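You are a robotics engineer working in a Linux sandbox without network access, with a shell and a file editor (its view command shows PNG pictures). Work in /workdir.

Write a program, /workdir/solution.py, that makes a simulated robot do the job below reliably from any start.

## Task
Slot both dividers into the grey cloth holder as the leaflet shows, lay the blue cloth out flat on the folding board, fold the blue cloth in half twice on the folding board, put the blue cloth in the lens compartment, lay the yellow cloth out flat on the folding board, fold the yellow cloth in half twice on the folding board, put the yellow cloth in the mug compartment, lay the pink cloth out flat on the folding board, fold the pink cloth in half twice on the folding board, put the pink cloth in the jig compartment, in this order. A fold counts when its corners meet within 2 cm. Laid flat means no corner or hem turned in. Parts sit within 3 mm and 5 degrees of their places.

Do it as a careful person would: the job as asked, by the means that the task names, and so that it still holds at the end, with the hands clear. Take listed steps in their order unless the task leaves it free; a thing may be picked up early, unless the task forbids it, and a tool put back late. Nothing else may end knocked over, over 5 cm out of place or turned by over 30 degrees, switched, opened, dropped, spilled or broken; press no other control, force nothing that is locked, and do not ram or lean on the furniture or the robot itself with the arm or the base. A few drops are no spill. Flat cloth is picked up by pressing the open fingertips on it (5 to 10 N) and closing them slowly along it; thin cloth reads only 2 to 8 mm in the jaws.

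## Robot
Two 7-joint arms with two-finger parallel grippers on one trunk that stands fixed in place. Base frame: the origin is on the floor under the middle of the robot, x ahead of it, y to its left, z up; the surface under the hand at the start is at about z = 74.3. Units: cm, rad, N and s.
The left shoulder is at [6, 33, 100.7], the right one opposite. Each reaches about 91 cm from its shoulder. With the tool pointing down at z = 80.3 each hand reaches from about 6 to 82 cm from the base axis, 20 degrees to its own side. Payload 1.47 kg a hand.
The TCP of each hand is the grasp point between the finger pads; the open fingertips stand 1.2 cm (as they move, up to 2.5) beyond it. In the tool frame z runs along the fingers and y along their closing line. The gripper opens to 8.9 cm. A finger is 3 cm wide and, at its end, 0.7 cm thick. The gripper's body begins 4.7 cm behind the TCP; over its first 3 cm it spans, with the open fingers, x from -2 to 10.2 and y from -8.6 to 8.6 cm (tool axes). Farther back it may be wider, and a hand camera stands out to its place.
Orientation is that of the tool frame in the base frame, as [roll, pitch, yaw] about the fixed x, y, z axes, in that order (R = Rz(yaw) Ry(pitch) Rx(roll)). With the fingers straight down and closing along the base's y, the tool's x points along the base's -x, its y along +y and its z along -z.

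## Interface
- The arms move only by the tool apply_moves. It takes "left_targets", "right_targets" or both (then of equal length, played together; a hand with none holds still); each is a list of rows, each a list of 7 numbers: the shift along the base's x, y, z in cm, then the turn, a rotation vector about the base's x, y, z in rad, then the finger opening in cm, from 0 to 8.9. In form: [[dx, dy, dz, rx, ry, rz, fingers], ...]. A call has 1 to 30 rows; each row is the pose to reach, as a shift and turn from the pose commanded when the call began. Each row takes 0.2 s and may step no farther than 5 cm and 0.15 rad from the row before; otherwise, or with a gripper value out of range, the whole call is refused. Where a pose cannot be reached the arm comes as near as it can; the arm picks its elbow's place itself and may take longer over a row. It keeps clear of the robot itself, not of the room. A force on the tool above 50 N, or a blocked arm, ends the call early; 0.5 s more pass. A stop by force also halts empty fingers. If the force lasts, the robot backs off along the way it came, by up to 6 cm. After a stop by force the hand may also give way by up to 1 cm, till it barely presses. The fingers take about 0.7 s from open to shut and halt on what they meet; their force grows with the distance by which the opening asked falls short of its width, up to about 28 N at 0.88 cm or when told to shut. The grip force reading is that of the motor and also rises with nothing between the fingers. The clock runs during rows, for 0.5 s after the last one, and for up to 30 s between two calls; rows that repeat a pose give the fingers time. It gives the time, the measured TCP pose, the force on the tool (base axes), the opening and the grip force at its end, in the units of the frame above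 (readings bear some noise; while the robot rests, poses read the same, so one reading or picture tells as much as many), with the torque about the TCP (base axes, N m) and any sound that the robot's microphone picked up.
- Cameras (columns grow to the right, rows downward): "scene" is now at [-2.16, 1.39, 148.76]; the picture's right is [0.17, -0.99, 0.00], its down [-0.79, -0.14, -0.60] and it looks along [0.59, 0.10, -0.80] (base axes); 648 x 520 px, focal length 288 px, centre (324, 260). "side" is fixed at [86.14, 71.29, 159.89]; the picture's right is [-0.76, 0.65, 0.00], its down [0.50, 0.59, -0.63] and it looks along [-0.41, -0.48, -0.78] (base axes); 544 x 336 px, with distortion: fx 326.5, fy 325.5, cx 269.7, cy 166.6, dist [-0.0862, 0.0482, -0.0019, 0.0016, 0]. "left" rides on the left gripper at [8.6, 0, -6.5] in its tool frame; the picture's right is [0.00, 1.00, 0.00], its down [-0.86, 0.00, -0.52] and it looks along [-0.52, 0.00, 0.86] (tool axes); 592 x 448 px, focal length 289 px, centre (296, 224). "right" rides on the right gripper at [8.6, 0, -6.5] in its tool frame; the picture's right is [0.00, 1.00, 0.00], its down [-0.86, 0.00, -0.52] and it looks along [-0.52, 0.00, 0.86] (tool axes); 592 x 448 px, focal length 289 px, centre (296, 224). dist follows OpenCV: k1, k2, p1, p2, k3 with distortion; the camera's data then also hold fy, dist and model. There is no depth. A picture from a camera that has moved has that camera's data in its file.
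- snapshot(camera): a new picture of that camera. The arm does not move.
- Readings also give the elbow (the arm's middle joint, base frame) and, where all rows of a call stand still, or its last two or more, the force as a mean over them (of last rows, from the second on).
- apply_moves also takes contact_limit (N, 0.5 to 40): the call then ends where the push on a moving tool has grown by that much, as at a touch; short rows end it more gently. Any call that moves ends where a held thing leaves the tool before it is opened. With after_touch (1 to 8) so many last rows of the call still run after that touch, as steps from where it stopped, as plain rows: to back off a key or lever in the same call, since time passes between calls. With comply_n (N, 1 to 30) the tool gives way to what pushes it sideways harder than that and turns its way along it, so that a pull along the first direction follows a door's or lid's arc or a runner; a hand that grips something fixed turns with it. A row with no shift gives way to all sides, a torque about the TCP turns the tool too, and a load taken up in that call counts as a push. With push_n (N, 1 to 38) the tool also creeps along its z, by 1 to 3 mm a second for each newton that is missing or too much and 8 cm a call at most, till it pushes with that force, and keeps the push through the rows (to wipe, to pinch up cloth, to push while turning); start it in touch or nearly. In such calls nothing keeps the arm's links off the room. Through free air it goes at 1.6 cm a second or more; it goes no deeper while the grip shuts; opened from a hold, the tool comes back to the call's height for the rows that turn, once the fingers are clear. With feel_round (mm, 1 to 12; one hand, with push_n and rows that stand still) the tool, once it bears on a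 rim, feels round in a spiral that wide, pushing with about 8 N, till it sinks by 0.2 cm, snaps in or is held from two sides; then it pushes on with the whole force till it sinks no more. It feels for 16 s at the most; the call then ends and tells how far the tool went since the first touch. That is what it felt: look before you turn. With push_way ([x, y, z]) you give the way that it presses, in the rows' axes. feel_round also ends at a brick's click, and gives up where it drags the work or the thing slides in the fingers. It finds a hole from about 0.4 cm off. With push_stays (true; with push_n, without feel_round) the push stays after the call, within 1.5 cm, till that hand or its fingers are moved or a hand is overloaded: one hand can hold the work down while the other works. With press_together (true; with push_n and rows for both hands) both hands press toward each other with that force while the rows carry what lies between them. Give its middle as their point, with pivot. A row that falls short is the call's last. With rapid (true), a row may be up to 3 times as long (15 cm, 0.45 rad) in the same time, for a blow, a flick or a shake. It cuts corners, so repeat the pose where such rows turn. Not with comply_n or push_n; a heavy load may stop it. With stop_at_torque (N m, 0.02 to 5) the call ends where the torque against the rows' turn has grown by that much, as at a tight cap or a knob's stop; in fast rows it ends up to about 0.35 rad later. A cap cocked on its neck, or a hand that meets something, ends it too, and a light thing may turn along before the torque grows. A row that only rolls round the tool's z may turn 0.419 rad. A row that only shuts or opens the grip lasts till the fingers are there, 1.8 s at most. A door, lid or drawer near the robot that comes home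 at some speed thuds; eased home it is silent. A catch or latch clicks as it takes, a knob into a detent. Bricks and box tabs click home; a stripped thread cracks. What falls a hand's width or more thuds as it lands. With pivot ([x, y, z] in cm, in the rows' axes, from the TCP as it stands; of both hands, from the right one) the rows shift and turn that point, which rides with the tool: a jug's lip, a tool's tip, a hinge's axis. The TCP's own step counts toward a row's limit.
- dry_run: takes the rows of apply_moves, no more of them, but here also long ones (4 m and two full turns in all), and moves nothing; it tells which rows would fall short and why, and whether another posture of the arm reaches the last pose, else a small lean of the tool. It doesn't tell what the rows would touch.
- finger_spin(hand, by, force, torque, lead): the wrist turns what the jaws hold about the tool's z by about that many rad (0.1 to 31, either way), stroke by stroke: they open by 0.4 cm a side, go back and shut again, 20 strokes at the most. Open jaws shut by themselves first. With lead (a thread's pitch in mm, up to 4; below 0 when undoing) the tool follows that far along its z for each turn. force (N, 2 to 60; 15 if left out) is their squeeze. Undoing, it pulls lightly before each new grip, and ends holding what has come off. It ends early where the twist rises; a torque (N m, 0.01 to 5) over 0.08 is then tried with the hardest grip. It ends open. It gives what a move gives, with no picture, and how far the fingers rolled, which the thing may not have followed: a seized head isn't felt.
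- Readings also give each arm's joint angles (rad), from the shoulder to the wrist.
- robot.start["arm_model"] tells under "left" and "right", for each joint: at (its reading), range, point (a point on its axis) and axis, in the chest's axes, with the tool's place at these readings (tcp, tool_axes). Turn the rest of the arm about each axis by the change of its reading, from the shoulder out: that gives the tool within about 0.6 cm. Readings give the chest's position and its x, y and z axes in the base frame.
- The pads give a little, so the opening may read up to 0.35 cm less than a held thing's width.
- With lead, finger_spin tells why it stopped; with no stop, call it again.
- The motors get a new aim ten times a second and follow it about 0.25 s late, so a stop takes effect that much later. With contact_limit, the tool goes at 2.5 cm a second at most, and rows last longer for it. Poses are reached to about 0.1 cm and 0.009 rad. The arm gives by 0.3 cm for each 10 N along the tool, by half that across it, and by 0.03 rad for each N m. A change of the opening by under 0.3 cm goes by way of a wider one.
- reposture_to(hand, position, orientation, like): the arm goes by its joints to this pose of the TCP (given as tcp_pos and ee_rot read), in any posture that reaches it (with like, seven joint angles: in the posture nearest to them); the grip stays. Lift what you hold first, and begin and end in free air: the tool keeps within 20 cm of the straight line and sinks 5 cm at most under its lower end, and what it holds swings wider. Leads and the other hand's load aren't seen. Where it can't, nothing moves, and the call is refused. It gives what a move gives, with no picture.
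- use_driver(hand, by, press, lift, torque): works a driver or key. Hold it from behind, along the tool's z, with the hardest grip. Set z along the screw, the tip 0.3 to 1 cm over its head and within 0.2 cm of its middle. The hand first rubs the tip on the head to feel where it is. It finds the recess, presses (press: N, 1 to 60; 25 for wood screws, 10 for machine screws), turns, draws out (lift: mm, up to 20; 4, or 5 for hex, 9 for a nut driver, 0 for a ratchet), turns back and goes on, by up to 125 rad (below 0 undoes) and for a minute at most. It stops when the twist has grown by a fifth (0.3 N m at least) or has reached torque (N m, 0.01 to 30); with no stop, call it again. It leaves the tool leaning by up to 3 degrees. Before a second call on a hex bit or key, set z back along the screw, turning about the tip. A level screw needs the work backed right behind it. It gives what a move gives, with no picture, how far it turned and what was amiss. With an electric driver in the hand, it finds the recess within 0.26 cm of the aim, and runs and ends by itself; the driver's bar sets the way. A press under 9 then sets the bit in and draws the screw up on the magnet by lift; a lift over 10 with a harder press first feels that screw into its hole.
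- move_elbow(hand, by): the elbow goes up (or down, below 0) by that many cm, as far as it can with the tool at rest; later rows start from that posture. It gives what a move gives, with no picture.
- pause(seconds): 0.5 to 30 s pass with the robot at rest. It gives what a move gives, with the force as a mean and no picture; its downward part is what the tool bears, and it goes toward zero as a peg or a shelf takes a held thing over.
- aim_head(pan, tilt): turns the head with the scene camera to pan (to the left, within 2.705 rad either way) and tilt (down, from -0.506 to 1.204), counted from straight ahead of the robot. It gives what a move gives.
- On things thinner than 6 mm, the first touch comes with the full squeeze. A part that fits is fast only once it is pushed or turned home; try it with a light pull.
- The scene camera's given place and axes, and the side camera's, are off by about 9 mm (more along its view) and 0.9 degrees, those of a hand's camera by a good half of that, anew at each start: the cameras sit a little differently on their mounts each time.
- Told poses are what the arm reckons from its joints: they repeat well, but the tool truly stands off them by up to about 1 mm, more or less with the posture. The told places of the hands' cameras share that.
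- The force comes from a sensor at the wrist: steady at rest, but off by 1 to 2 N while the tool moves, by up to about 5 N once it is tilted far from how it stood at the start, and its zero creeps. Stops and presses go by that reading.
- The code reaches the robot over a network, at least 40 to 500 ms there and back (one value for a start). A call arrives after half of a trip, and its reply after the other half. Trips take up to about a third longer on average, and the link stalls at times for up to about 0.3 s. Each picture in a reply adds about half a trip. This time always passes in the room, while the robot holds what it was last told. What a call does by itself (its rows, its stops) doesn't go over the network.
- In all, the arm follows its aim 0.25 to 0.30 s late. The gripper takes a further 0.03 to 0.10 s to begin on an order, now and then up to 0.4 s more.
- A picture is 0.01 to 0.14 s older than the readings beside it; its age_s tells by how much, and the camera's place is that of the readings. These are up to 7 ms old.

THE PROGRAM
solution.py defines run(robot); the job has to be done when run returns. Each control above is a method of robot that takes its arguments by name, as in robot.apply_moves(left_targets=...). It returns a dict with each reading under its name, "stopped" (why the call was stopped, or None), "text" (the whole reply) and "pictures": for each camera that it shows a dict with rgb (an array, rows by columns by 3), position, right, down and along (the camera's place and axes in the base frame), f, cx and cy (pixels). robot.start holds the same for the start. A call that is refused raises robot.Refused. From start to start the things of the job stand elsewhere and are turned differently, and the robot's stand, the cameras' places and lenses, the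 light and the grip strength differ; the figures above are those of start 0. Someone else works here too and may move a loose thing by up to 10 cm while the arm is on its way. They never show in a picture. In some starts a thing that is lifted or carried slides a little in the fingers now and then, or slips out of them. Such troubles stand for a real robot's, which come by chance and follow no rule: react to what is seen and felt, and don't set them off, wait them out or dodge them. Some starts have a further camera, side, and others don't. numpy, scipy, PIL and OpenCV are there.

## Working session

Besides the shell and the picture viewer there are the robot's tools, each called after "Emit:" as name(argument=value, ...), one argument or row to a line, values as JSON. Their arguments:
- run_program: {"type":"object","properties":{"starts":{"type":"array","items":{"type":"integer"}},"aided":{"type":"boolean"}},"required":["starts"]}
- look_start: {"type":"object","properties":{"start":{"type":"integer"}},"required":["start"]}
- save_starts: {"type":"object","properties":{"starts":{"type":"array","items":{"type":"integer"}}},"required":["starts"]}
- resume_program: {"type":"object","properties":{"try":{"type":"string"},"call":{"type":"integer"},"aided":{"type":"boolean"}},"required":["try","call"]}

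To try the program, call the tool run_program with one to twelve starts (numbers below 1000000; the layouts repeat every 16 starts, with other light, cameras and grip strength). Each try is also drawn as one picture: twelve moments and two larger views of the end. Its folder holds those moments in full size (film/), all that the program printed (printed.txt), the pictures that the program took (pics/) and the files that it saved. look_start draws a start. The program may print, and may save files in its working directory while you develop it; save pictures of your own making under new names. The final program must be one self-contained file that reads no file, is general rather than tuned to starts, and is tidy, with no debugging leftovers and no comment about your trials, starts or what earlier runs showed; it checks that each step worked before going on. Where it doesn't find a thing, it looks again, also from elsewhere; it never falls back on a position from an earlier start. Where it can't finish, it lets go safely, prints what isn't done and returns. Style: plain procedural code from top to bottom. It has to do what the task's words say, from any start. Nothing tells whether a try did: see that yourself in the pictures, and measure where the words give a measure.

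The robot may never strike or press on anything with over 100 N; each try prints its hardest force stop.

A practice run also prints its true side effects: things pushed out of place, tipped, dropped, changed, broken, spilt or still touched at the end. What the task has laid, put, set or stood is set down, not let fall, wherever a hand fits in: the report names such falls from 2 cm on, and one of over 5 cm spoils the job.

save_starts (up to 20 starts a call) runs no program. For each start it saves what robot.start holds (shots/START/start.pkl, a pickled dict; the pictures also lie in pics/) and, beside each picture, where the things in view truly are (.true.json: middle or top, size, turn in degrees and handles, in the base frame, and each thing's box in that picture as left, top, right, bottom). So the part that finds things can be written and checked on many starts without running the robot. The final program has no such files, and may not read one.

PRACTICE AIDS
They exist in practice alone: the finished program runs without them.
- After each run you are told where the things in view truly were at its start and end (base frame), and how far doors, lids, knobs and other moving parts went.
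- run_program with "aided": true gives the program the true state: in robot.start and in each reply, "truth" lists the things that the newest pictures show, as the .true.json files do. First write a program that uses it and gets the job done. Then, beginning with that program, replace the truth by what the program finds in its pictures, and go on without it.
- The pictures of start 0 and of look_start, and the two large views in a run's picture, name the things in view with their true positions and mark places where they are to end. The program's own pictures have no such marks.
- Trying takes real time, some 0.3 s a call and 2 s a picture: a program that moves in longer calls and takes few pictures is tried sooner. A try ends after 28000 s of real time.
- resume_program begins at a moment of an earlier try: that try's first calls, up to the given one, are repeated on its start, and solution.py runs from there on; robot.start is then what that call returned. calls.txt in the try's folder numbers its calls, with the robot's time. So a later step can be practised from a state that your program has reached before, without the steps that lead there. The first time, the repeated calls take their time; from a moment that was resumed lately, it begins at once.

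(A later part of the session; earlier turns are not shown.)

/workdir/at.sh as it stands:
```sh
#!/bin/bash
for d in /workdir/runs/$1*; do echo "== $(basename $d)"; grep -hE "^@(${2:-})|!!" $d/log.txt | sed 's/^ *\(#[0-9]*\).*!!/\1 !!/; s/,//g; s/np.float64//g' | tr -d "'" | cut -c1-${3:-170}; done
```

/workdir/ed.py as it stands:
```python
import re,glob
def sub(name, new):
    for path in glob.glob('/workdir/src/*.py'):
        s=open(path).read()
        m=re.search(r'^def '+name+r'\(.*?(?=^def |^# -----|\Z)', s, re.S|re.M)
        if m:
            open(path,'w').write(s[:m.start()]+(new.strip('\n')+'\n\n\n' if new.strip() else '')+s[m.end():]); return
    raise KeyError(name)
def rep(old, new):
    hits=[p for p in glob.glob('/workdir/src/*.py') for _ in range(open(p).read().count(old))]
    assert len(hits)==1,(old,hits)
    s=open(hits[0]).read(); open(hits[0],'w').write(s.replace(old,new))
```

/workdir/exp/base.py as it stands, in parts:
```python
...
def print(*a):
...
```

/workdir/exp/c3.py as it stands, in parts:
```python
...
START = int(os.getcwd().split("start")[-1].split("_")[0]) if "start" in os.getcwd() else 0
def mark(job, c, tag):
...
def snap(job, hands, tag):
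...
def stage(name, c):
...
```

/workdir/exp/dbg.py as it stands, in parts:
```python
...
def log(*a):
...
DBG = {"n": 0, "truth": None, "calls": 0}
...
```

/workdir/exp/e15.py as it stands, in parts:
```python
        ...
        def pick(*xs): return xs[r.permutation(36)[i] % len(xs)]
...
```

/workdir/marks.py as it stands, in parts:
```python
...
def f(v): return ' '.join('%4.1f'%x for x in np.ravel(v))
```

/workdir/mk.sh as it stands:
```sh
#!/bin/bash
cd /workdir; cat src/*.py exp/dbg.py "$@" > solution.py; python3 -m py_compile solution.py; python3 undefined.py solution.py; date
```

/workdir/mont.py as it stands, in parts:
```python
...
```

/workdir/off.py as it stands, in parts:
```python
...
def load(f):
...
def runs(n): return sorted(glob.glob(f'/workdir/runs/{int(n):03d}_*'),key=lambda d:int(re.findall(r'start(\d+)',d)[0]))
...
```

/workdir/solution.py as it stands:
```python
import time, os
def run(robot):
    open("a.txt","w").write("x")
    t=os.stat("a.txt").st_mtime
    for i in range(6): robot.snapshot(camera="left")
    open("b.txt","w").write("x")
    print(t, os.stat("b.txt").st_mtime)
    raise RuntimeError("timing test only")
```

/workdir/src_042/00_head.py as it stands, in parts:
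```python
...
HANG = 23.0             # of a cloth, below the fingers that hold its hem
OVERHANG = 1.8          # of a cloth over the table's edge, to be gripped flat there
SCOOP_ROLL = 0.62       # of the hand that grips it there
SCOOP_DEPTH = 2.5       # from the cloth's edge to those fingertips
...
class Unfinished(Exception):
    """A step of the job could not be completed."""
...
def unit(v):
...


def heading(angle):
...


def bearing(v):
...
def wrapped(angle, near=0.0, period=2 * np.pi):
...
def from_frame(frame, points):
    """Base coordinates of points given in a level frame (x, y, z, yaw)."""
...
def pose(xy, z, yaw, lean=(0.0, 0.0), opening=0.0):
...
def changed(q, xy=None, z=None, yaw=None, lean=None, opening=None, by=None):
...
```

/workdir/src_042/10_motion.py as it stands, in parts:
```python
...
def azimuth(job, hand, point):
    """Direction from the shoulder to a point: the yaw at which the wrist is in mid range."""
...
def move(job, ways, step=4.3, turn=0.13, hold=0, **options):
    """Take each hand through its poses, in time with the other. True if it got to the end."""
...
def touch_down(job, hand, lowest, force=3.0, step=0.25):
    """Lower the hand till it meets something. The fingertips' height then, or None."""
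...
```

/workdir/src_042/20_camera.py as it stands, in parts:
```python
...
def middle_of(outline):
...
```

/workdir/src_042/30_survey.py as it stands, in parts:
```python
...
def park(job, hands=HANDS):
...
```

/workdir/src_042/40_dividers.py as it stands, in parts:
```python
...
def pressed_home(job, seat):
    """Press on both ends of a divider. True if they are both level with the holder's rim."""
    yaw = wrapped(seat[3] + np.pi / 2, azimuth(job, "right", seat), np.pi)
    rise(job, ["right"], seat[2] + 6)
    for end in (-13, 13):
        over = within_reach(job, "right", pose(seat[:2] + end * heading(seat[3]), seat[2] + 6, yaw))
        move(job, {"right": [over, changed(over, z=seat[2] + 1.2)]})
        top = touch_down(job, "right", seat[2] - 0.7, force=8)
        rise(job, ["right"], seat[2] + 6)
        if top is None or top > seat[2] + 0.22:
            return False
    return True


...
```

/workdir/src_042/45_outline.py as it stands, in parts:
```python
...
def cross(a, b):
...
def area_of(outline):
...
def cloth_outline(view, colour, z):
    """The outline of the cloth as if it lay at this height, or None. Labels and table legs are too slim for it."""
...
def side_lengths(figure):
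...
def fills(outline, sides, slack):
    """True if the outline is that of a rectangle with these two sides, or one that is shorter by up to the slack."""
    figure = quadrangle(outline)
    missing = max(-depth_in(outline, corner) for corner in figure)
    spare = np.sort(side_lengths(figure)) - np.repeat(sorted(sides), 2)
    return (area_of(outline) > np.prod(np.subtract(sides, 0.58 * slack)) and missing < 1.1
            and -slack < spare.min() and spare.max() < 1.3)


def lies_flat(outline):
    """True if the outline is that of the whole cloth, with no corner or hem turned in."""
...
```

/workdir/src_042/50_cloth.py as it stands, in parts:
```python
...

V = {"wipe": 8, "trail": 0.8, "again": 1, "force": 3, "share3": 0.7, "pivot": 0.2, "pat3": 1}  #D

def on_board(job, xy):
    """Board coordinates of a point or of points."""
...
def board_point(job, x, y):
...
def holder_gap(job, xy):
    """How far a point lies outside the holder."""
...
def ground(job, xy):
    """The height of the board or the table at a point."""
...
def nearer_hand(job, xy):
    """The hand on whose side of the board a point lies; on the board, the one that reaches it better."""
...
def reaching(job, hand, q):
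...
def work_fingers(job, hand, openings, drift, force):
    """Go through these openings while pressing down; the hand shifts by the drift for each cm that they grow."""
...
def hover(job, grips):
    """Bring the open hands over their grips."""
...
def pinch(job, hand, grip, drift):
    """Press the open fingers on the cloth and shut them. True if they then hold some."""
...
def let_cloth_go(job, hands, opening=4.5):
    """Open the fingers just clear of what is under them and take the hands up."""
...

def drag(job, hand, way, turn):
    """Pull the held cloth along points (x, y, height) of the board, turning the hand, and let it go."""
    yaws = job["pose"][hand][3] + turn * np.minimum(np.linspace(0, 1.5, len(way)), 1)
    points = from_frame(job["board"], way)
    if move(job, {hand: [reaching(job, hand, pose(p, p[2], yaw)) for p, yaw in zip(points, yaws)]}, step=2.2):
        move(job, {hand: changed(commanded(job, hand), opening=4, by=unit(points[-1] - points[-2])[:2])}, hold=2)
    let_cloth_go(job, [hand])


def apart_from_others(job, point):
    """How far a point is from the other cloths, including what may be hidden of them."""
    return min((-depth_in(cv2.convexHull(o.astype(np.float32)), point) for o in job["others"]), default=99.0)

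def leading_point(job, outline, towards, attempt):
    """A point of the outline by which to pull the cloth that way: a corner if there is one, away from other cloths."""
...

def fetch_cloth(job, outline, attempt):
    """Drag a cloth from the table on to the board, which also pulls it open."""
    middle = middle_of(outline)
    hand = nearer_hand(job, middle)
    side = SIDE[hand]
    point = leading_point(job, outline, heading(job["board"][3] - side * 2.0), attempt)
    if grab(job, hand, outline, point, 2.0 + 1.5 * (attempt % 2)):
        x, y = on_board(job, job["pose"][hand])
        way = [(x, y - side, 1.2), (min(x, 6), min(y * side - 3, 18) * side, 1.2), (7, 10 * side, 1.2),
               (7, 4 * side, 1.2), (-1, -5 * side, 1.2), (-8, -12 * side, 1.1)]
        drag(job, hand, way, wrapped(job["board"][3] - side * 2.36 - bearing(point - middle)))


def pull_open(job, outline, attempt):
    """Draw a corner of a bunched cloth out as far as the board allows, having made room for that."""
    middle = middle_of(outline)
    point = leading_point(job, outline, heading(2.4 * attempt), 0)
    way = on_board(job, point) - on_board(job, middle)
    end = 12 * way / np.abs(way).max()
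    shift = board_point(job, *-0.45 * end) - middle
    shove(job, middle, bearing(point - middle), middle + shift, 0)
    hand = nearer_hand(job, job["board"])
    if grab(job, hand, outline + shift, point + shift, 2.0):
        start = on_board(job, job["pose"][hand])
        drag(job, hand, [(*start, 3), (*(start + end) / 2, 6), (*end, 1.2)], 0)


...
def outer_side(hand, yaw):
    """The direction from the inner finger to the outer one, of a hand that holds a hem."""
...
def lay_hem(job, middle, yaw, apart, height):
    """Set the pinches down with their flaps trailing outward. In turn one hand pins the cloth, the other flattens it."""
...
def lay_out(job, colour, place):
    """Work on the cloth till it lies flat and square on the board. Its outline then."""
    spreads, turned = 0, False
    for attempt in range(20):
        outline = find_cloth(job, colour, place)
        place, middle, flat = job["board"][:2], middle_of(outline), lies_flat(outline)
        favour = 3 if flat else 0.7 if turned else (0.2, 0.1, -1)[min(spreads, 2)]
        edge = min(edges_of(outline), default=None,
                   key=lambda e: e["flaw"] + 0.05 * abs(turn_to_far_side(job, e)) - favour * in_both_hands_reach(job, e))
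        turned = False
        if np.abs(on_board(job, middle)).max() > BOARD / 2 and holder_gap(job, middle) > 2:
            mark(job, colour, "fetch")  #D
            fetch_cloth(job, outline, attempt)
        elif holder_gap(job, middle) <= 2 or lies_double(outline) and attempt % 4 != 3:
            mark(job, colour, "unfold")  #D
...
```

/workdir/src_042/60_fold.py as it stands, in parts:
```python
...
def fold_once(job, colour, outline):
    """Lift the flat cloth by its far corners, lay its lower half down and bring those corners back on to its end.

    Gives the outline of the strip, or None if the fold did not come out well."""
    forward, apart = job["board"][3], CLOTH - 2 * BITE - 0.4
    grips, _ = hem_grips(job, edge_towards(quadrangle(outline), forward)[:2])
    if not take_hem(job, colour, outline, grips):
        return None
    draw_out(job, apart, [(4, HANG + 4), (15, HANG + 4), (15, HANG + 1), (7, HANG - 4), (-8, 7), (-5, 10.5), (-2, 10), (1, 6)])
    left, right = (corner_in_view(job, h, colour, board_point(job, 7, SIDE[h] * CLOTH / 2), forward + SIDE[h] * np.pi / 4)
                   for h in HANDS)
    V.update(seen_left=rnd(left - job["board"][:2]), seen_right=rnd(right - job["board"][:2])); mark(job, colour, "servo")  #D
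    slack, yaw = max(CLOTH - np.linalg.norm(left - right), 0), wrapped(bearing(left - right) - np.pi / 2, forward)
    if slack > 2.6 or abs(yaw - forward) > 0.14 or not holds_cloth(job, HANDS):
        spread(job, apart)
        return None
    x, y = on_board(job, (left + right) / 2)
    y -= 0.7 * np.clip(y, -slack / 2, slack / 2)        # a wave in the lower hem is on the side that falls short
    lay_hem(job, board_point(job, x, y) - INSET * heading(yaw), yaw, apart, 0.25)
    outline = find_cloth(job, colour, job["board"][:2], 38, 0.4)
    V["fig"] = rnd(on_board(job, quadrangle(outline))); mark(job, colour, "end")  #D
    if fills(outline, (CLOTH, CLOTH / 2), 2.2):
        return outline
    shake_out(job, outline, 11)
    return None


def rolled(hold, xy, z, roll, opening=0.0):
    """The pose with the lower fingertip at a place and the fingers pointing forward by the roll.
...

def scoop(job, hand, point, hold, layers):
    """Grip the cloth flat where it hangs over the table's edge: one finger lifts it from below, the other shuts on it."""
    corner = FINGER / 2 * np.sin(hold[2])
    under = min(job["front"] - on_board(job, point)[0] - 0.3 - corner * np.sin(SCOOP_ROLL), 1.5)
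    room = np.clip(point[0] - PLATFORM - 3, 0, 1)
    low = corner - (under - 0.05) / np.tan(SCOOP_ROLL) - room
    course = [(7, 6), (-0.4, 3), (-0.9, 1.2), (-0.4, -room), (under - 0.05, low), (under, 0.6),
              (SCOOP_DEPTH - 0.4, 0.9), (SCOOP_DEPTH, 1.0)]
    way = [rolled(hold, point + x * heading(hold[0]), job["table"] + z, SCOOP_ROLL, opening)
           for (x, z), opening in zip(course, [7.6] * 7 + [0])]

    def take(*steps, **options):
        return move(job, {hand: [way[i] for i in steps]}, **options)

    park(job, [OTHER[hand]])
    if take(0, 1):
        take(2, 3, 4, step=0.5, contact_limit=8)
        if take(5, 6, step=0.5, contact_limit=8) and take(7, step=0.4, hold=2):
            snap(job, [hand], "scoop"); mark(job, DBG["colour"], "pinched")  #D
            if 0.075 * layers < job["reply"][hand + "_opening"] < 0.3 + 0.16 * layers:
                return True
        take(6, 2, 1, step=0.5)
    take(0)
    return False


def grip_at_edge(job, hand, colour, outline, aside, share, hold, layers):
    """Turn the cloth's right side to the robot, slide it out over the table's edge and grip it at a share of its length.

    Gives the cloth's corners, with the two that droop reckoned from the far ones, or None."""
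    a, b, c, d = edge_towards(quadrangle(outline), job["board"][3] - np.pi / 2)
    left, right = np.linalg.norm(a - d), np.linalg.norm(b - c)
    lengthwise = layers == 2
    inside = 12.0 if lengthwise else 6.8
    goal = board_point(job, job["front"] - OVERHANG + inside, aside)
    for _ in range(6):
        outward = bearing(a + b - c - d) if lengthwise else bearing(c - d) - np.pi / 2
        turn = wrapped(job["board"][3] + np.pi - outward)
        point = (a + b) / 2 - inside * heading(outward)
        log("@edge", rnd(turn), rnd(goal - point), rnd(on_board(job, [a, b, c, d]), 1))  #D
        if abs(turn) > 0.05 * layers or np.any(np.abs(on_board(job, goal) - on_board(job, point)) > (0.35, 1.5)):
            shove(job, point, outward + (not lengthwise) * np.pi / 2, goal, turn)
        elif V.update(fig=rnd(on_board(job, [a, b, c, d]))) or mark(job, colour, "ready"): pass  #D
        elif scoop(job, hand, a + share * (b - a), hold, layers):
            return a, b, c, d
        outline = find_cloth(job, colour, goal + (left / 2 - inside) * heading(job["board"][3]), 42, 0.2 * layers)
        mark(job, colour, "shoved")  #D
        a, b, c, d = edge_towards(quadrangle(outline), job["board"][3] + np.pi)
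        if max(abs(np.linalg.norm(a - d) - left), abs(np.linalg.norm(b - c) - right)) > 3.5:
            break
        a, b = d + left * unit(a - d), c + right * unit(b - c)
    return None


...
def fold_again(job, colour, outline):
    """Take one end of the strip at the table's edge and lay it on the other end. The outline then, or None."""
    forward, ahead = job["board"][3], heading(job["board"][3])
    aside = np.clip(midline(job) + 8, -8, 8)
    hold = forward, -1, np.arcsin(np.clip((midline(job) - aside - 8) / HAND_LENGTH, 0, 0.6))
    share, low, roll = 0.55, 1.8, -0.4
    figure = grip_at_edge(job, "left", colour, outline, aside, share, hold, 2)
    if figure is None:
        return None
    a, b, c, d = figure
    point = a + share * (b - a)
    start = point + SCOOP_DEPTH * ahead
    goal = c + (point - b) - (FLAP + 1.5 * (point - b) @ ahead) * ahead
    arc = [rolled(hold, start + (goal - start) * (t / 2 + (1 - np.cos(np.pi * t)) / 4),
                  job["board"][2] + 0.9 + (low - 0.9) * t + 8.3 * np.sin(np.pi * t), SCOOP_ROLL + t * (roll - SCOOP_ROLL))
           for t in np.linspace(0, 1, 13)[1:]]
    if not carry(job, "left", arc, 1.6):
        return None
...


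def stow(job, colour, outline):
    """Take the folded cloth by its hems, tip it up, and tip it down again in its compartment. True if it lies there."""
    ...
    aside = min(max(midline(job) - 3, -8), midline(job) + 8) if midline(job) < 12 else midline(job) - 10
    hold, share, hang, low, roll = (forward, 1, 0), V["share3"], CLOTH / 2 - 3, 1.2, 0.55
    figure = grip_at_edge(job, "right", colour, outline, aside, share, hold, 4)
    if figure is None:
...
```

```bash
cd /workdir; cat > t6.py <<'E'
from off import *
out=[]
for n in sys.argv[1:]:
  for d in runs(n):
    for f_ in sorted(glob.glob(d+'/p[0-9]*.pkl')):
        p=pickle.load(open(f_,'rb'))
        if p['camera']=='scene' or p['position'][2]<74.3+33 or not re.match('L ',p['tag'] or ''): continue
        p=load(f_); c=p['tag'].split()[1]; t=p['T'].get(c+' cloth')
        if not t or t['lies_open']<0.93: continue
        if np.abs(np.array(t['centre'][:2])-p['known']['board'][:2]).max()>10: continue
        o=cloth_outline(p,c,74.5)
        out.append(dict(name='%s/%s%s%d'%(n,d.split('start')[-1],c[0],p['id']),o=o,K=np.array(t['own_corners']),open=t['lies_open'],eye=p['eye'],file=f_,c=c))
pickle.dump(out,open('view/flats.pkl','wb')); print(len(out))
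E
python3 t6.py 40 42; cat > t7.py <<'E'
from off import *
from marks import f
A=pickle.load(open('view/flats.pkl','rb'))
def feats(o):
    box = cv2.boxPoints(cv2.minAreaRect(o.astype(np.float32))); m=box.mean(0)
    ends = sorted((o@unit(c-m)).argmax() for c in box)
    tips=o[ends]
    # area within 2.5 of the tip along the diagonal: square corner -> 6.25
    sharp=[]
    for i in ends:
        u=unit(box[np.linalg.norm(box-o[i],axis=1).argmin()]-m); d=(o[i]-o)@u; w=cross(o-o[i],u)
        sharp.append(np.ptp(w[d<1.0]))
    return tips,np.array(sharp)
for a in sorted(A,key=lambda a:area_of(a['o'])):
    o,K=a['o'],a['K']; tips,sharp=feats(o); i=[np.linalg.norm(K[:,:2]-t,axis=1).argmin() for t in tips]; K=K[i]
    if area_of(o)/676<.88: continue
    print('%-10s'%a['name'],'%.2f A%.3f'%(a['open'],area_of(o)/676),'F' if lies_flat(o) else ' ','side %.1f/%.1f'%(side_lengths(tips).min(),side_lengths(K[:,:2]).min()),'w',f(sharp),'err',f(np.linalg.norm(K[:,:2]-tips,axis=1)),'z',f(K[:,2]-74.4))
E
python3 t7.py
```

```text
67
42/0y91    0.93 A0.880   side 20.4/20.9 w  2.1  2.4  8.3  2.0 err  0.2  0.4  4.3  0.3 z  0.4  0.0  0.5  0.0
42/0y90    0.94 A0.882   side 20.3/20.8 w  2.3  8.3  1.9  2.2 err  0.2  4.6  0.4  0.2 z  0.0  1.5  0.0  0.5
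42/4b23    0.94 A0.883   side 21.8/19.6 w  3.1  2.0  2.2  3.6 err  2.4  0.1  0.3  0.6 z  0.0  0.3 -0.3  0.1
40/13b10   0.93 A0.884   side 19.6/16.6 w  2.0  2.7  4.8  2.1 err  0.4  0.3  5.3  0.3 z  0.2  0.2  0.0  0.0
42/15b27   0.94 A0.888   side 20.4/17.8 w  2.1  2.4  3.9  5.7 err  0.2  0.3  0.3  4.2 z  0.0  0.0  0.0  0.3
42/11b81   0.94 A0.890   side 23.0/23.2 w  2.6  2.1  2.2  1.9 err  0.5  0.6  0.6  0.3 z  0.0  0.0  1.4  0.3
42/6y49    0.94 A0.893   side 23.1/23.4 w  2.3  2.6  2.2  2.2 err  0.3  0.3  0.2  0.2 z  0.0  0.0  0.1  0.0
42/0y89    0.95 A0.893   side 22.8/22.9 w  2.3  2.4  2.3  2.1 err  0.1  0.3  0.6  0.2 z  0.5  0.0  2.9  0.0
40/4b3     0.94 A0.893   side 21.6/19.2 w  3.4  2.1  2.1  4.4 err  2.7  0.1  0.3  0.7 z  0.0  0.4 -0.3  0.0
42/6b24    0.93 A0.893   side 22.9/23.0 w  1.9  2.3  3.2  2.0 err  0.3  0.3  0.2  0.2 z  0.1  0.0  0.0  0.0
42/4b24    0.96 A0.902   side 23.0/21.4 w  1.9  2.2  3.5  2.2 err  0.4  0.1  0.4  1.7 z  0.3  0.0  0.0  0.0
42/11b82   0.94 A0.903 F side 23.7/23.8 w  1.9  2.1  2.2  2.4 err  0.5  0.2  0.3  0.3 z  0.0  1.4  0.3  0.0
40/4b11    0.95 A0.910   side 23.7/23.9 w  2.2  2.3  2.3  3.7 err  0.5  0.2  0.3  0.2 z  0.0  0.0  0.0  0.0
42/2b30    0.95 A0.912   side 23.3/23.3 w  2.7  2.3  3.0  1.9 err  0.2  0.3  0.1  0.1 z  0.0  0.0  0.0  0.9
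40/0b13    0.95 A0.914   side 23.5/23.8 w  2.1  2.5  2.1  2.0 err  0.1  0.4  0.3  0.3 z  0.0  0.0  0.5  0.0
42/8y45    0.97 A0.916 F side 23.3/22.6 w  4.0  2.2  2.2  1.9 err  1.0  0.4  0.3  0.2 z  0.0  0.0  0.1  0.3
42/3y57    0.98 A0.917 F side 24.6/24.9 w  2.1  1.7  1.9  1.9 err  0.3  0.3  0.3  0.1 z  0.0  0.1  0.4  0.6
42/11b23   0.97 A0.919 F side 22.8/22.5 w  2.0  2.3  2.4  4.3 err  0.5  0.4  0.3  2.3 z  0.0  0.0 -0.4  0.0
42/8b23    0.97 A0.920   side 23.3/23.7 w  1.8  2.0  2.4  2.8 err  0.4  0.4  0.3  0.1 z  0.0  0.0 -0.3  0.0
42/15y66   0.97 A0.921 F side 24.0/23.3 w  2.2  3.5  2.3  2.7 err  0.3  0.9  0.3  0.0 z  0.0  1.0  0.0  1.0
42/4b78    0.96 A0.922 F side 23.3/23.3 w  2.4  4.8  2.0  2.4 err  0.5  0.7  0.2  0.5 z  0.0  1.9  0.0  0.0
42/10y58   0.97 A0.925   side 22.3/21.4 w  4.3  2.5  2.7  2.1 err  1.2  0.3  0.2  0.2 z  1.1  0.0  0.1  0.0
42/11b24   0.98 A0.925   side 23.5/22.8 w  2.0  1.9  2.2  5.3 err  0.6  0.3  0.2  1.9 z  0.0  0.0  0.0  0.0
42/1b24    0.98 A0.925   side 23.2/23.1 w  2.0  2.1  4.1  2.1 err  0.1  0.2  0.4  0.4 z  0.0  0.2  0.1  0.1
42/4b27    0.97 A0.926   side 23.2/23.6 w  1.7  2.8  3.4  2.2 err  0.4  0.4  0.5  0.5 z  0.4  0.0  0.0  0.0
42/10y59   0.98 A0.927   side 22.4/21.5 w  2.4  2.6  2.2  4.2 err  0.3  0.3  0.3  1.4 z  0.0  0.1  0.0  1.1
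42/2b31    0.98 A0.928   side 23.7/24.0 w  3.2  2.0  2.3  2.3 err  0.2  0.0  0.2  0.3 z  0.0  0.5  0.0  0.0
42/0y48    0.98 A0.933 F side 23.9/24.2 w  2.1  2.4  2.2  2.1 err  0.1  0.4  0.5  0.2 z  0.1  0.0  0.0  0.0
42/6b27    0.98 A0.933   side 23.9/23.8 w  2.1  2.4  3.4  1.9 err  0.3  0.3  0.4  0.2 z  0.0  0.0  0.0  0.0
40/10b7    0.99 A0.934 F side 24.0/24.2 w  2.5  2.0  1.9  2.0 err  0.3  0.1  0.3  0.3 z  0.0  0.8  0.0  0.1
42/4b30    0.98 A0.934 F side 23.8/24.0 w  2.1  2.5  3.3  2.0 err  0.4  0.4  0.2  0.5 z  0.0  0.0  0.0  0.0
42/10y72   0.98 A0.935 F side 23.3/22.4 w  2.2  2.1  2.2  4.1 err  0.2  0.3  0.3  1.3 z  0.0  0.2  0.1  1.1
42/6y52    0.98 A0.935   side 23.4/23.7 w  2.4  2.7  2.3  2.1 err  0.4  0.3  0.2  0.3 z  0.0  0.0  0.1  0.0
40/0b16    0.98 A0.936 F side 24.6/24.9 w  2.0  2.7  2.1  2.0 err  0.1  0.4  0.3  0.3 z  0.0  0.0  0.7  0.0
42/10y67   0.99 A0.937 F side 23.2/22.3 w  2.5  2.3  2.0  4.5 err  0.3  0.3  0.3  1.2 z  0.0  0.1  0.1  1.1
42/6y56    1.00 A0.938 F side 24.2/24.5 w  2.4  2.7  2.1  2.5 err  0.3  0.3  0.1  0.3 z  0.0  0.0  0.0  0.0
42/10y62   0.99 A0.938 F side 23.1/22.2 w  2.3  2.3  2.2  4.3 err  0.2  0.2  0.3  1.3 z  0.0  0.1  0.0  1.1
42/6y53    0.99 A0.939   side 23.6/23.8 w  2.5  2.1  2.1  2.3 err  0.3  0.3  0.2  0.2 z  0.0  0.1  0.0  0.0
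42/3b26    0.99 A0.941 F side 24.6/25.0 w  1.9  1.9  2.4  2.3 err  0.2  0.2  0.4  0.3 z  0.0  0.0  0.0  0.1
42/1y53    0.99 A0.941 F side 24.5/25.0 w  2.6  2.3  1.8  2.6 err  0.2  0.3  0.2  0.3 z  0.0  0.0  0.9  0.0
42/2b34    0.99 A0.941 F side 24.5/24.8 w  2.6  1.9  2.4  2.5 err  0.3  0.1  0.2  0.3 z  0.0  0.5  0.0  0.0
42/13b32   0.99 A0.942 F side 24.3/24.6 w  1.8  2.2  2.6  3.7 err  0.4  0.4  0.2  0.3 z  0.0  0.0  0.0  0.0
42/6b30    0.99 A0.943 F side 23.9/23.9 w  2.1  2.3  3.4  2.0 err  0.4  0.4  0.3  0.2 z  0.0  0.0  0.0  0.0
40/14b7    0.99 A0.943 F side 24.3/24.5 w  2.2  2.6  2.6  1.8 err  0.3  0.4  0.1  0.2 z  0.0  0.0  0.3  0.3
42/11b27   0.99 A0.944 F side 23.8/24.1 w  2.2  2.2  2.3  3.1 err  0.4  0.4  0.1  0.1 z  0.1  0.0  0.0  0.0
42/3p77    1.00 A0.944 F side 24.5/24.9 w  2.0  2.4  2.0  1.8 err  0.1  0.3  0.3  0.3 z  0.2  0.0  0.1  0.2
40/5b6     1.00 A0.944 F side 24.4/24.4 w  1.8  2.0  2.1  3.2 err  0.3  0.4  0.4  0.4 z  0.0  0.1  0.0  0.8
42/0b29    1.00 A0.944 F side 24.7/25.0 w  1.8  2.0  2.2  2.2 err  0.2  0.3  0.5  0.0 z  0.0  0.1  0.0  0.3
40/13b17   1.00 A0.944 F side 24.9/25.2 w  2.0  2.3  2.3  1.9 err  0.4  0.3  0.1  0.4 z  0.0  0.3  0.0  0.1
40/1b7     1.00 A0.944 F side 24.0/24.1 w  2.3  2.3  3.8  1.7 err  0.1  0.4  0.3  0.2 z  0.0  0.0  0.1  0.8
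42/15b30   1.00 A0.946 F side 24.0/24.4 w  2.1  2.4  3.8  1.9 err  0.3  0.3  0.2  0.4 z  0.0  0.0  0.0  0.0
42/2y53    1.00 A0.946 F side 24.2/24.5 w  2.1  2.7  2.3  2.0 err  0.3  0.3  0.3  0.4 z  0.0  0.0  0.0  0.0
40/9b6     1.00 A0.946 F side 23.9/24.1 w  1.8  2.2  2.3  4.1 err  0.1  0.2  0.3  0.5 z  0.1  0.0  0.0  0.7
42/1b27    0.99 A0.946 F side 23.9/24.2 w  2.1  2.4  3.6  2.0 err  0.1  0.3  0.3  0.4 z  0.0  0.0  0.2  0.2
42/11b32   1.00 A0.947 F side 24.4/24.7 w  2.0  2.0  2.3  3.3 err  0.6  0.4  0.2  0.3 z  0.0  0.0  0.0  0.0
42/8b26    1.00 A0.948 F side 24.2/24.5 w  1.8  2.1  2.2  3.2 err  0.4  0.4  0.2  0.2 z  0.0  0.0  0.0  0.0
40/2b7     1.00 A0.949 F side 24.5/24.6 w  2.1  2.7  2.3  1.8 err  0.3  0.4  0.5  0.3 z  0.0  0.0  1.6  0.5
42/2p78    1.00 A0.951 F side 24.0/24.4 w  2.1  2.5  4.8  2.0 err  0.3  0.3  0.4  0.3 z  0.0  0.0  0.8  0.0
42/10b27   1.00 A0.953 F side 25.0/25.1 w  2.3  2.1  2.0  2.0 err  0.3  0.1  0.3  0.3 z  0.0  0.8  0.2  0.2
40/6b7     1.00 A0.953 F side 24.7/25.1 w  2.2  2.5  2.3  1.9 err  0.3  0.4  0.2  0.3 z  0.0  0.0  0.0  0.0
42/2p88    1.00 A0.954 F side 24.3/24.5 w  2.1  2.2  4.7  1.9 err  0.3  0.2  0.3  0.2 z  0.0  0.0  0.8  0.0
42/1p78    1.00 A0.955 F side 24.7/25.0 w  2.2  2.3  4.1  1.9 err  0.1  0.2  0.4  0.3 z  0.0  0.0  0.0  0.0
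42/2p83    1.00 A0.958 F side 24.2/24.4 w  2.1  2.5  4.9  1.9 err  0.3  0.3  0.3  0.3 z  0.0  0.0  0.8  0.0
42/2p73    1.00 A0.959 F side 24.1/24.3 w  2.2  2.4  5.5  1.9 err  0.3  0.3  0.1  0.3 z  0.0  0.0  0.8  0.1
42/1p73    1.00 A0.959 F side 24.6/24.9 w  2.2  2.5  4.5  1.8 err  0.1  0.2  0.3  0.4 z  0.0  0.0  0.0  0.0
```

```bash
cd /workdir; cat looks.py pid.py; python3 looks.py 42 0b,2b,13b,10y,15y,3y,3p,2p 8 7 3
```

```text
from shape import *
import json
# looks.py run rounds cols px [max] : the look before each action / at each end
ims=[]; n=int(sys.argv[3]); k=float(sys.argv[4]); mx=int(sys.argv[5]) if len(sys.argv)>5 else 99
for a in sys.argv[2].split(','):
    s,c,r=re.match(r'(\d+)(\D)(\d*)',a).groups(); c={'b':'blue','y':'yellow','p':'pink'}[c]
    d=f'/workdir/runs/{int(sys.argv[1]):03d}_start{s}'
    M=[m for m in map(json.loads,open(d+'/marks.jsonl')) if m['c']==c and (not r or str(m['round']) in r) and re.match('fetch|pull$|turn|spread|unfold|end|comb|over',m['tag'])][:mx]
    ims+=[draw(load(f"{d}/p{m['pic']:03d}.pkl"),c,k,18,text=f"{s}{c[0]}{m['round']} {m['pic']} {m['stage']} {m['tag']}") for m in M]
mont(ims,'/workdir/view/a.png',n,1); print(len(ims))
from st import *
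want=sys.argv[4].split(',') if len(sys.argv)>4 else None
R={n.strip():t for n,L,t in rounds(sys.argv[1])}
print(' '.join('%s:%d'%(n[:-1],R[n][sys.argv[2],sys.argv[3]]['pic']) for n in (want or R) if (sys.argv[2],sys.argv[3]) in R[n]))
24
```

View /workdir/view/a.png

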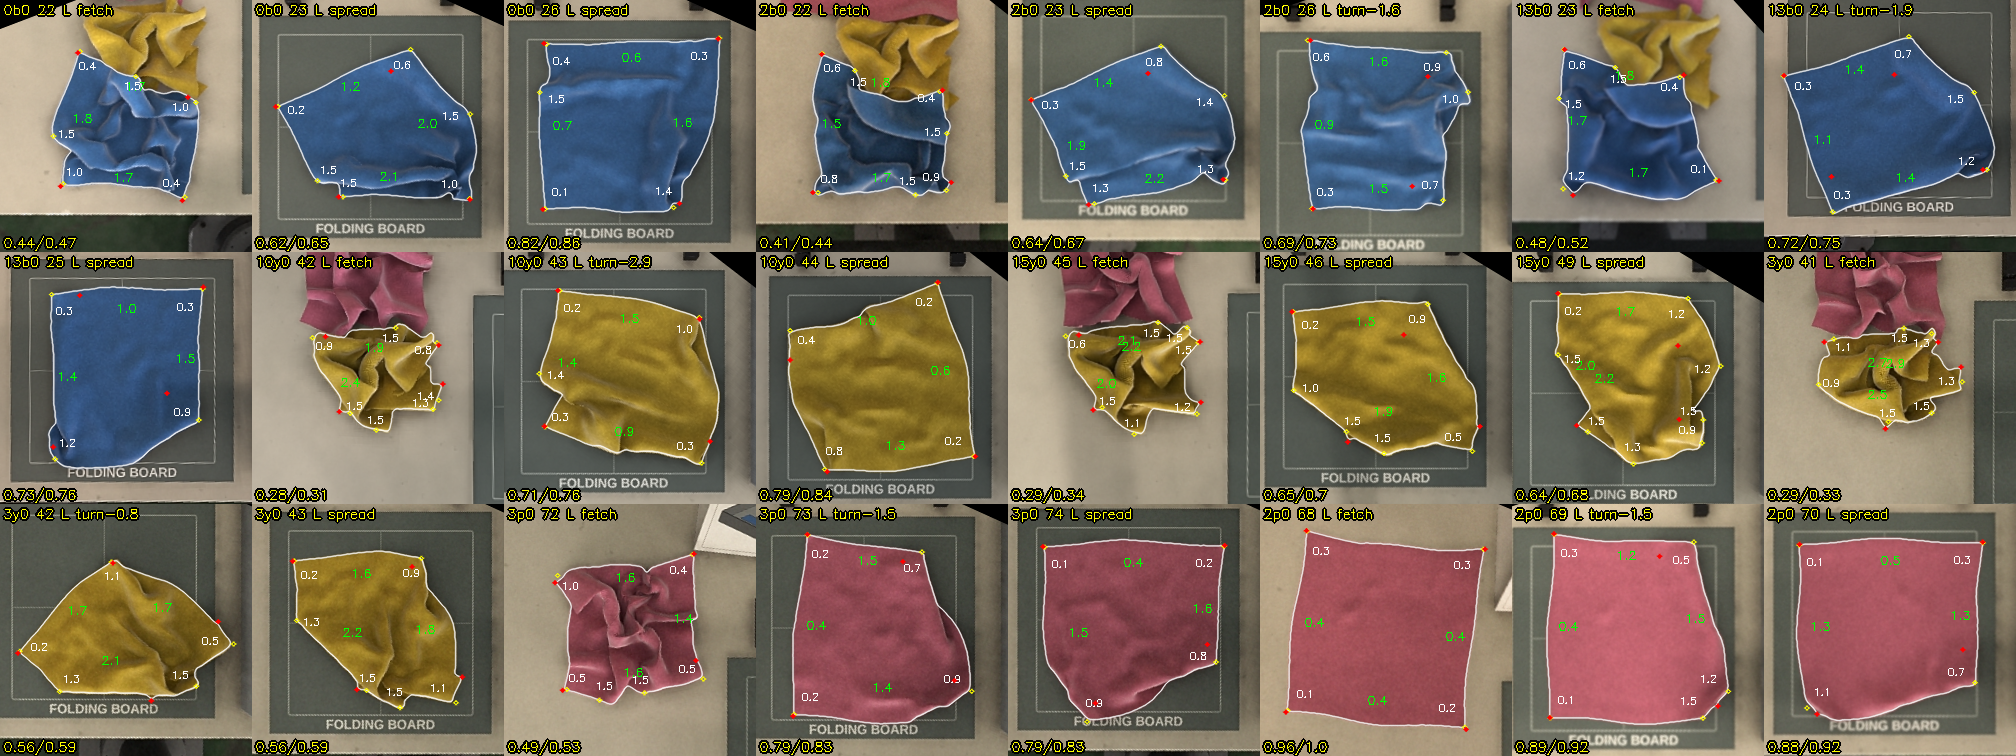

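```bash
cd /workdir; for s in 4 6 8 0 11 13 15; do echo -n "$s: "; grep 'shake_out>drag' runs/042_start$s/log.txt | grep -v 'o=[34]' | sed 's/.*t=\([0-9]*\).*\] F=.* o=\([0-9.]*\).*/\1:\2/' | tr '\n' ' '; echo; done; echo; cat runs/04[02]_*/log.txt | grep 'left the tool' | sed 's/.*\[\([a-z_>]*\)\] t=.*/\1/' | sort | uniq -c; for s in 6 8; do grep 'spread>draw_out' runs/042_start$s/log.txt | sed 's/.*t=\([0-9]*\).* o=\([0-9.]*\).* o=\([0-9.]*\).*/\1:\2,\3/' | tr '\n' ' '; echo; done; python3 looks.py 42 6y1,8y1,15y1,0y1 9 6 9
```

```text
4: 614:0.6 618:0.6 
6: 921:0.75 
8: 632:0.43 
0: 789:0.48 794:0.48 823:0.8 828:0.8 
11: 553:0.32 559:0.32 
13: 601:0.57 606:0.59 
15: 1026:0.47 1031:0.47 

     62 clear_cloth>rise
294:0.28,0.28 299:0.28,0.28 352:0.25,0.28 357:0.25,0.28 648:0.25,0.72 653:0.25,0.72 707:0.25,0.25 712:0.25,0.25 791:0.25,0.25 796:0.25,0.25 959:0.4,0.25 963:0.4,0.25 1050:0.33,0.35 1055:0.33,0.35 1108:1.07,0.4 1113:1.07,0.4 1167:0.35,0.47 1172:0.35,0.47 1286:0.4,0.4 1291:0.4,0.4 1345:0.53,0.55 1350:0.53,0.55 1405:0.47,0.45 1410:0.47,0.45 
241:0.25,0.25 245:0.25,0.25 525:0.25,0.93 530:0.25,0.93 665:0.37,0.71 670:0.4,0.71 722:0.37,0.84 727:0.37,0.84 810:0.43,0.25 815:0.43,0.25 870:0.93,0.25 876:0.93,0.25 962:0.37,0.31 967:0.37,0.31 1051:0.81,0.25 1056:0.81,0.25 1110:0.65,0.47 1115:0.65,0.47 1271:0.87,0.37 1276:0.87,0.37 1327:0.4,0.37 1333:0.4,0.37 1419:0.31,0.81 1424:0.31,0.81 
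36
```

View /workdir/view/a.png

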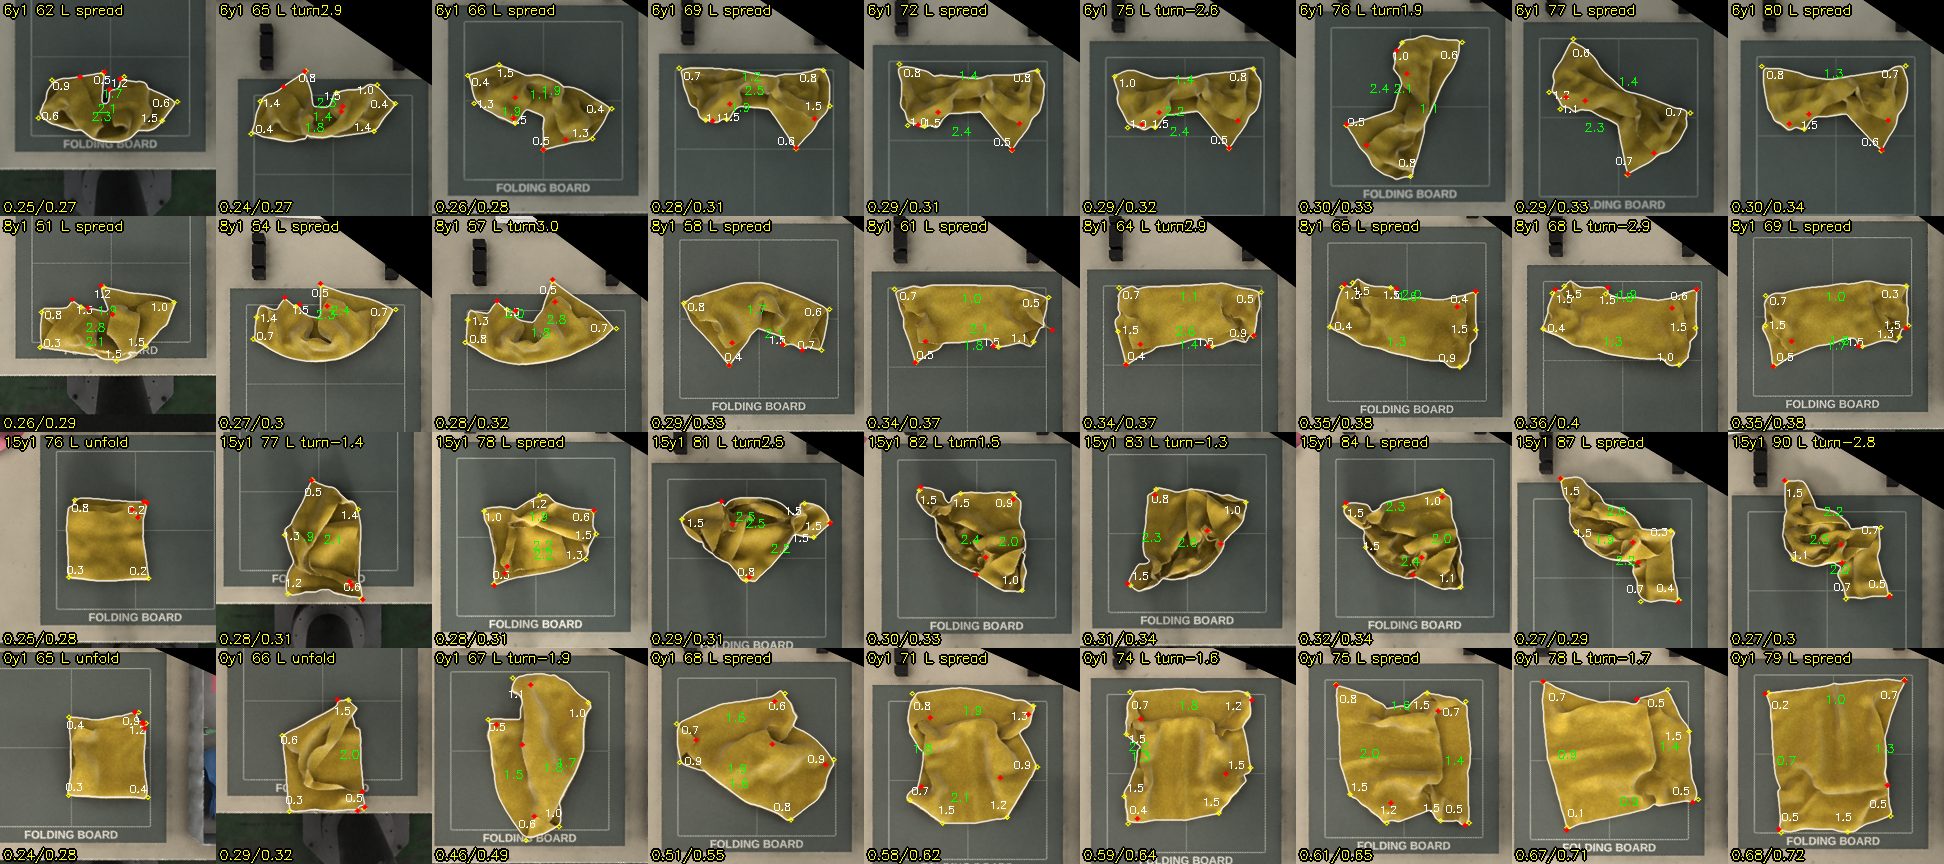

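```bash
cd /workdir
python3 - <<'E'
from ed import *
rep("top > seat[2] + 0.22","top > seat[2] + 0.38")
sub('grab','''
def grab(job, hand, colour, outline, point):
    """Pinch a crumpled cloth along the weave, just inside a corner of its outline. True if it is held."""
    inward = bearing(outline[np.linalg.norm(outline - point, axis=1) < 7].mean(axis=0) * 0.9 + middle_of(outline) * 0.1 - point)
    along, across = heading(inward + V["slant"]), heading(inward - V["slant"])
    xy = point + (V["bite"] - 2.2) * along + V["inset"] * across
    grip = pose(xy, ground(job, xy), wrapped(bearing(along) + np.pi / 2, azimuth(job, hand, xy), np.pi), opening=4.4)
    park(job, [OTHER[hand]])
    if hover(job, {hand: grip}) and pinch(job, hand, grip, (0, 0)):
        snap(job, [hand], "grab"); mark(job, colour, "pinched")  #D
        return True
    let_cloth_go(job, [hand])
    return False
''')
sub('drag','''
def drag(job, hand, way, turn):
    """Pull the held cloth along points (x, y, height) of the board, turning the hand, and smooth the pinch out."""
    yaws = job["pose"][hand][3] + turn * np.minimum(np.linspace(0, 1.5, len(way)), 1)
    points = from_frame(job["board"], way)
    if move(job, {hand: [reaching(job, hand, pose(p, p[2], yaw)) for p, yaw in zip(points, yaws)]}, step=2.2):
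        closing = outer_side(hand, yaws[-1])
        touch_down(job, hand, job["table"] - 0.3)
        work_fingers(job, hand, [0.7] * 3 + list(np.arange(0.7, 5, 0.35)) + [4.5],
                     closing * np.sign(closing @ (points[-1] - points[-2])[:2]) / 2, 5)
    let_cloth_go(job, [hand])
''')
sub('fetch_cloth','''
def fetch_cloth(job, colour, outline, attempt):
    """Drag a cloth from the table on to the board, which also pulls it open."""
    middle = middle_of(outline)
    hand = nearer_hand(job, middle)
    side, high = SIDE[hand], V["high"]
    point = leading_point(job, outline, heading(job["board"][3] - side * 2.0), attempt)
    if grab(job, hand, colour, outline, point):
        x, y = on_board(job, job["pose"][hand])
        way = [(x, y - side, 1.2), (min(x, 6), min(y * side - 4, 18) * side, high), (7, 10 * side, high),
               (7, 4 * side, high), (-1, -4 * side, (high + 1.2) / 2), (-7.5, -10.5 * side, 1.1)]
        drag(job, hand, way, wrapped(job["board"][3] - side * 2.36 - bearing(point - middle)))
''')
rep("fetch_cloth(job, outline, attempt)","fetch_cloth(job, colour, outline, attempt)")
rep("def pull_open(job, outline","def pull_open(job, colour, outline")
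rep("            pull_open(job, outline","            pull_open(job, colour, outline")
rep("grab(job, hand, outline + shift, point + shift, 2.0)","grab(job, hand, colour, outline + shift, point + shift)")
sub('lies_flat','''
def lies_flat(outline, leeway=0.0):
    """True if the outline is that of the whole cloth, with no corner or hem turned in."""
    box = cv2.boxPoints(cv2.minAreaRect(outline.astype(np.float32)))
    diagonals = [unit(corner - box.mean(axis=0)) for corner in box]
    tips = np.array([outline[(outline @ way).argmax()] for way in diagonals])
    blunt = max(np.ptp(cross(outline[(tip - outline) @ way < 1], way)) for tip, way in zip(tips, diagonals))
    return (area_of(outline) > (0.925 - 0.02 * leeway) * CLOTH ** 2 and blunt < 3.4 + 0.6 * leeway
            and side_lengths(tips).min() > CLOTH - 2.1 - 0.7 * leeway)
''')
rep("""    spreads, turned = 0, False
""","""    spreads, turned, near_misses = 0, False, 0
""")
rep("""middle_of(outline), lies_flat(outline)
""","""middle_of(outline), lies_flat(outline, min(near_misses / 4, 1))
        near_misses += lies_flat(outline, 1)
""")
rep("lay_hem(job, board_point(job, x, y) - INSET * heading(yaw)","lay_hem(job, board_point(job, x + 0.25, y - 0.3) - INSET * heading(yaw)")
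sub('scoop','''
def scoop(job, hand, point, hold, layers, depth):
    """Grip the cloth flat where it hangs over the table's edge: one finger lifts it from below, the other shuts on it."""
    corner = FINGER / 2 * np.sin(hold[2])
    under = min(job["front"] - on_board(job, point)[0] - 0.3 - corner * np.sin(SCOOP_ROLL), 0.6 * depth)
    room = np.clip(point[0] - PLATFORM - 3, 0, 1)
    low = corner - min(under - 0.05, 1.45 + room) / np.tan(SCOOP_ROLL) - room
    course = [(7, 6, 7.6), (-0.4, 3, 7.6), (-0.9, 1.2, 7.6), (-0.4, -room, 7.6), (under - 0.05, low, 7.6), (under, 0.6, 7.6),
              (depth - 0.4, 0.9, 7.6), (depth, 1.0, 0), (depth - 0.2, 1.4, 2.4)]
    way = [rolled(hold, point + x * heading(hold[0]), job["table"] + z, SCOOP_ROLL, opening) for x, z, opening in course]

    def take(*steps, **options):
        return move(job, {hand: [way[i] for i in steps]}, **options)

    park(job, [OTHER[hand]])
    if take(0, 1):
        take(2, 3, 4, step=0.5, contact_limit=8)
        for _ in range(3 * take(5, 6, step=0.5, contact_limit=8)):
            take(7, step=0.4, hold=2)
            snap(job, [hand], "scoop"); mark(job, DBG["colour"], "pinched")  #D
            spare = job["reply"][hand + "_opening"] - 0.13 - 0.075 * layers
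            if spare < -0.065:
                break
            if spare < 0.15:
                return True
            take(8, step=0.3, hold=2)       # a hem that stands on edge props the fingers apart
        take(6, 2, 1, step=0.5)
    take(0)
    return False
''')
rep("hold, layers):\n    \"\"\"Turn the cloth","hold, layers, depth):\n    \"\"\"Turn the cloth")
rep("job[\"front\"] - OVERHANG + inside","job[\"front\"] - 0.3 - 0.6 * depth + inside")
rep("a + share * (b - a), hold, layers):","a + share * (b - a), hold, layers, depth):")
rep("aside, share, hold, 2)","aside, share, hold, 2, SCOOP_DEPTH)")
rep("aside, share, hold, 4)","aside, share, hold, 4, V[\"depth3\"])")
rep("share, low, roll = 0.55, 1.8, -0.4","share, low, roll = V[\"share2\"], 1.8, V[\"roll2\"]")
rep("CLOTH / 2 - 3, 1.2, 0.55","CLOTH / 2 - 3, 1.25, 0.42")
rep("OVERHANG = 1.8          # of a cloth over the table's edge, to be gripped flat there\n","")
rep('"pat3": 1}','"pat3": 1, "slant": 0.785, "bite": 5.2, "inset": 2, "high": 1.2, "share2": 0.7, "roll2": -0.4, "depth3": 2.5}')
E
cat > exp/once.py <<'E'
def dump(job, colour):
    stage("dump", colour)
    for _ in range(3):
        o = find_cloth(job, colour, job["board"][:2]); m = middle_of(o)
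        if holder_gap(job, m) < 0: return
        park(job, ["left"]); grip = pose(m, job["board"][2], 0, opening=6)
        if hover(job, {"right": grip}) and pinch(job, "right", grip, (0, 0)):
            u = from_frame(job["holder"], [8.6, -8.6, 0]); q = pose(m, 98, 0)
            move(job, {"right": [q, changed(q, xy=u), changed(q, xy=u, z=80)]}); let_cloth_go(job, ["right"]); return
        let_cloth_go(job, ["right"])
def put_away(job, colour):
    place = None; DBG["limit"] = job["reply"]["time"] + LIMIT
    try:
        for n in range(2):
            DBG["round"] = n; variants(job, colour, n); stage("L", colour)
            outline = lay_out(job, colour, place); place = job["board"][:2]
            stage("F1", colour); DBG["bad"] = 0
            outline = fold_once(job, colour, outline)
            if outline is not None or DBG["bad"]: break
        DBG["limit"] = 1e9
        stage("F2", colour)
        if outline is not None: outline = fold_again(job, colour, outline)
        stage("S", colour)
        if outline is not None and stow(job, colour, outline): return
    except Unfinished as e:
        log("@FAIL", colour, e)
    DBG["limit"] = 1e9
    if colour != "pink": dump(job, colour)
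def shake_out(job, *a):
    DBG["bad"] = 1
_find_cloth = find_cloth
def find_cloth(job, *a):
    if job["reply"]["time"] > END or DBG["stage"] == "L" and job["reply"]["time"] > DBG["limit"]: raise Unfinished("time")
    return _find_cloth(job, *a)
E
cat > exp/e20.py <<'E'
LIMIT, END = 330, 1330
def variants(job, colour, n):
    k = START + 5 * list(LABELS).index(colour)
    r = np.random.RandomState(START * 100 + 10 * list(LABELS).index(colour) + n); pick = lambda *xs: xs[r.randint(len(xs))]
    V["slant"], V["bite"], V["inset"] = [(0.785, 5.4, 2), (-0.785, 5.4, 2), (pick(-0.785, 0.785), 6.8, 3.2), (0, 6.4, 0)][k % 4]
    V.update(high=(1.2, 5, 9)[k % 3], share2=(0.62, 0.75, 0.86)[k // 2 % 3], roll2=pick(-0.4, -0.55), share3=pick(0.72, 0.84), depth3=pick(2.5, 3.0), pivot=0.15)
E
./mk.sh exp/c3.py exp/once.py exp/e20.py
```

```text
undefined set() unused {'closeup', 'force_on', 'layout', 'traced', '_photo'}
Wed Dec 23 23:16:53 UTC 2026
```

```bash
cd /workdir; python3 - <<'E'
from ed import *
rep("missing < 1.1","missing < slack / 2")
rep("(CLOTH, CLOTH / 2), 2.2)","(CLOTH, CLOTH / 2), 3.2)")
rep("spare.max() < 1.3","spare.max() < slack / 2")
E
./mk.sh exp/c3.py exp/once.py exp/e20.py
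```

```text
undefined set() unused {'layout', 'closeup', 'force_on', 'traced', '_photo'}
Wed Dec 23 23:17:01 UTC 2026
```

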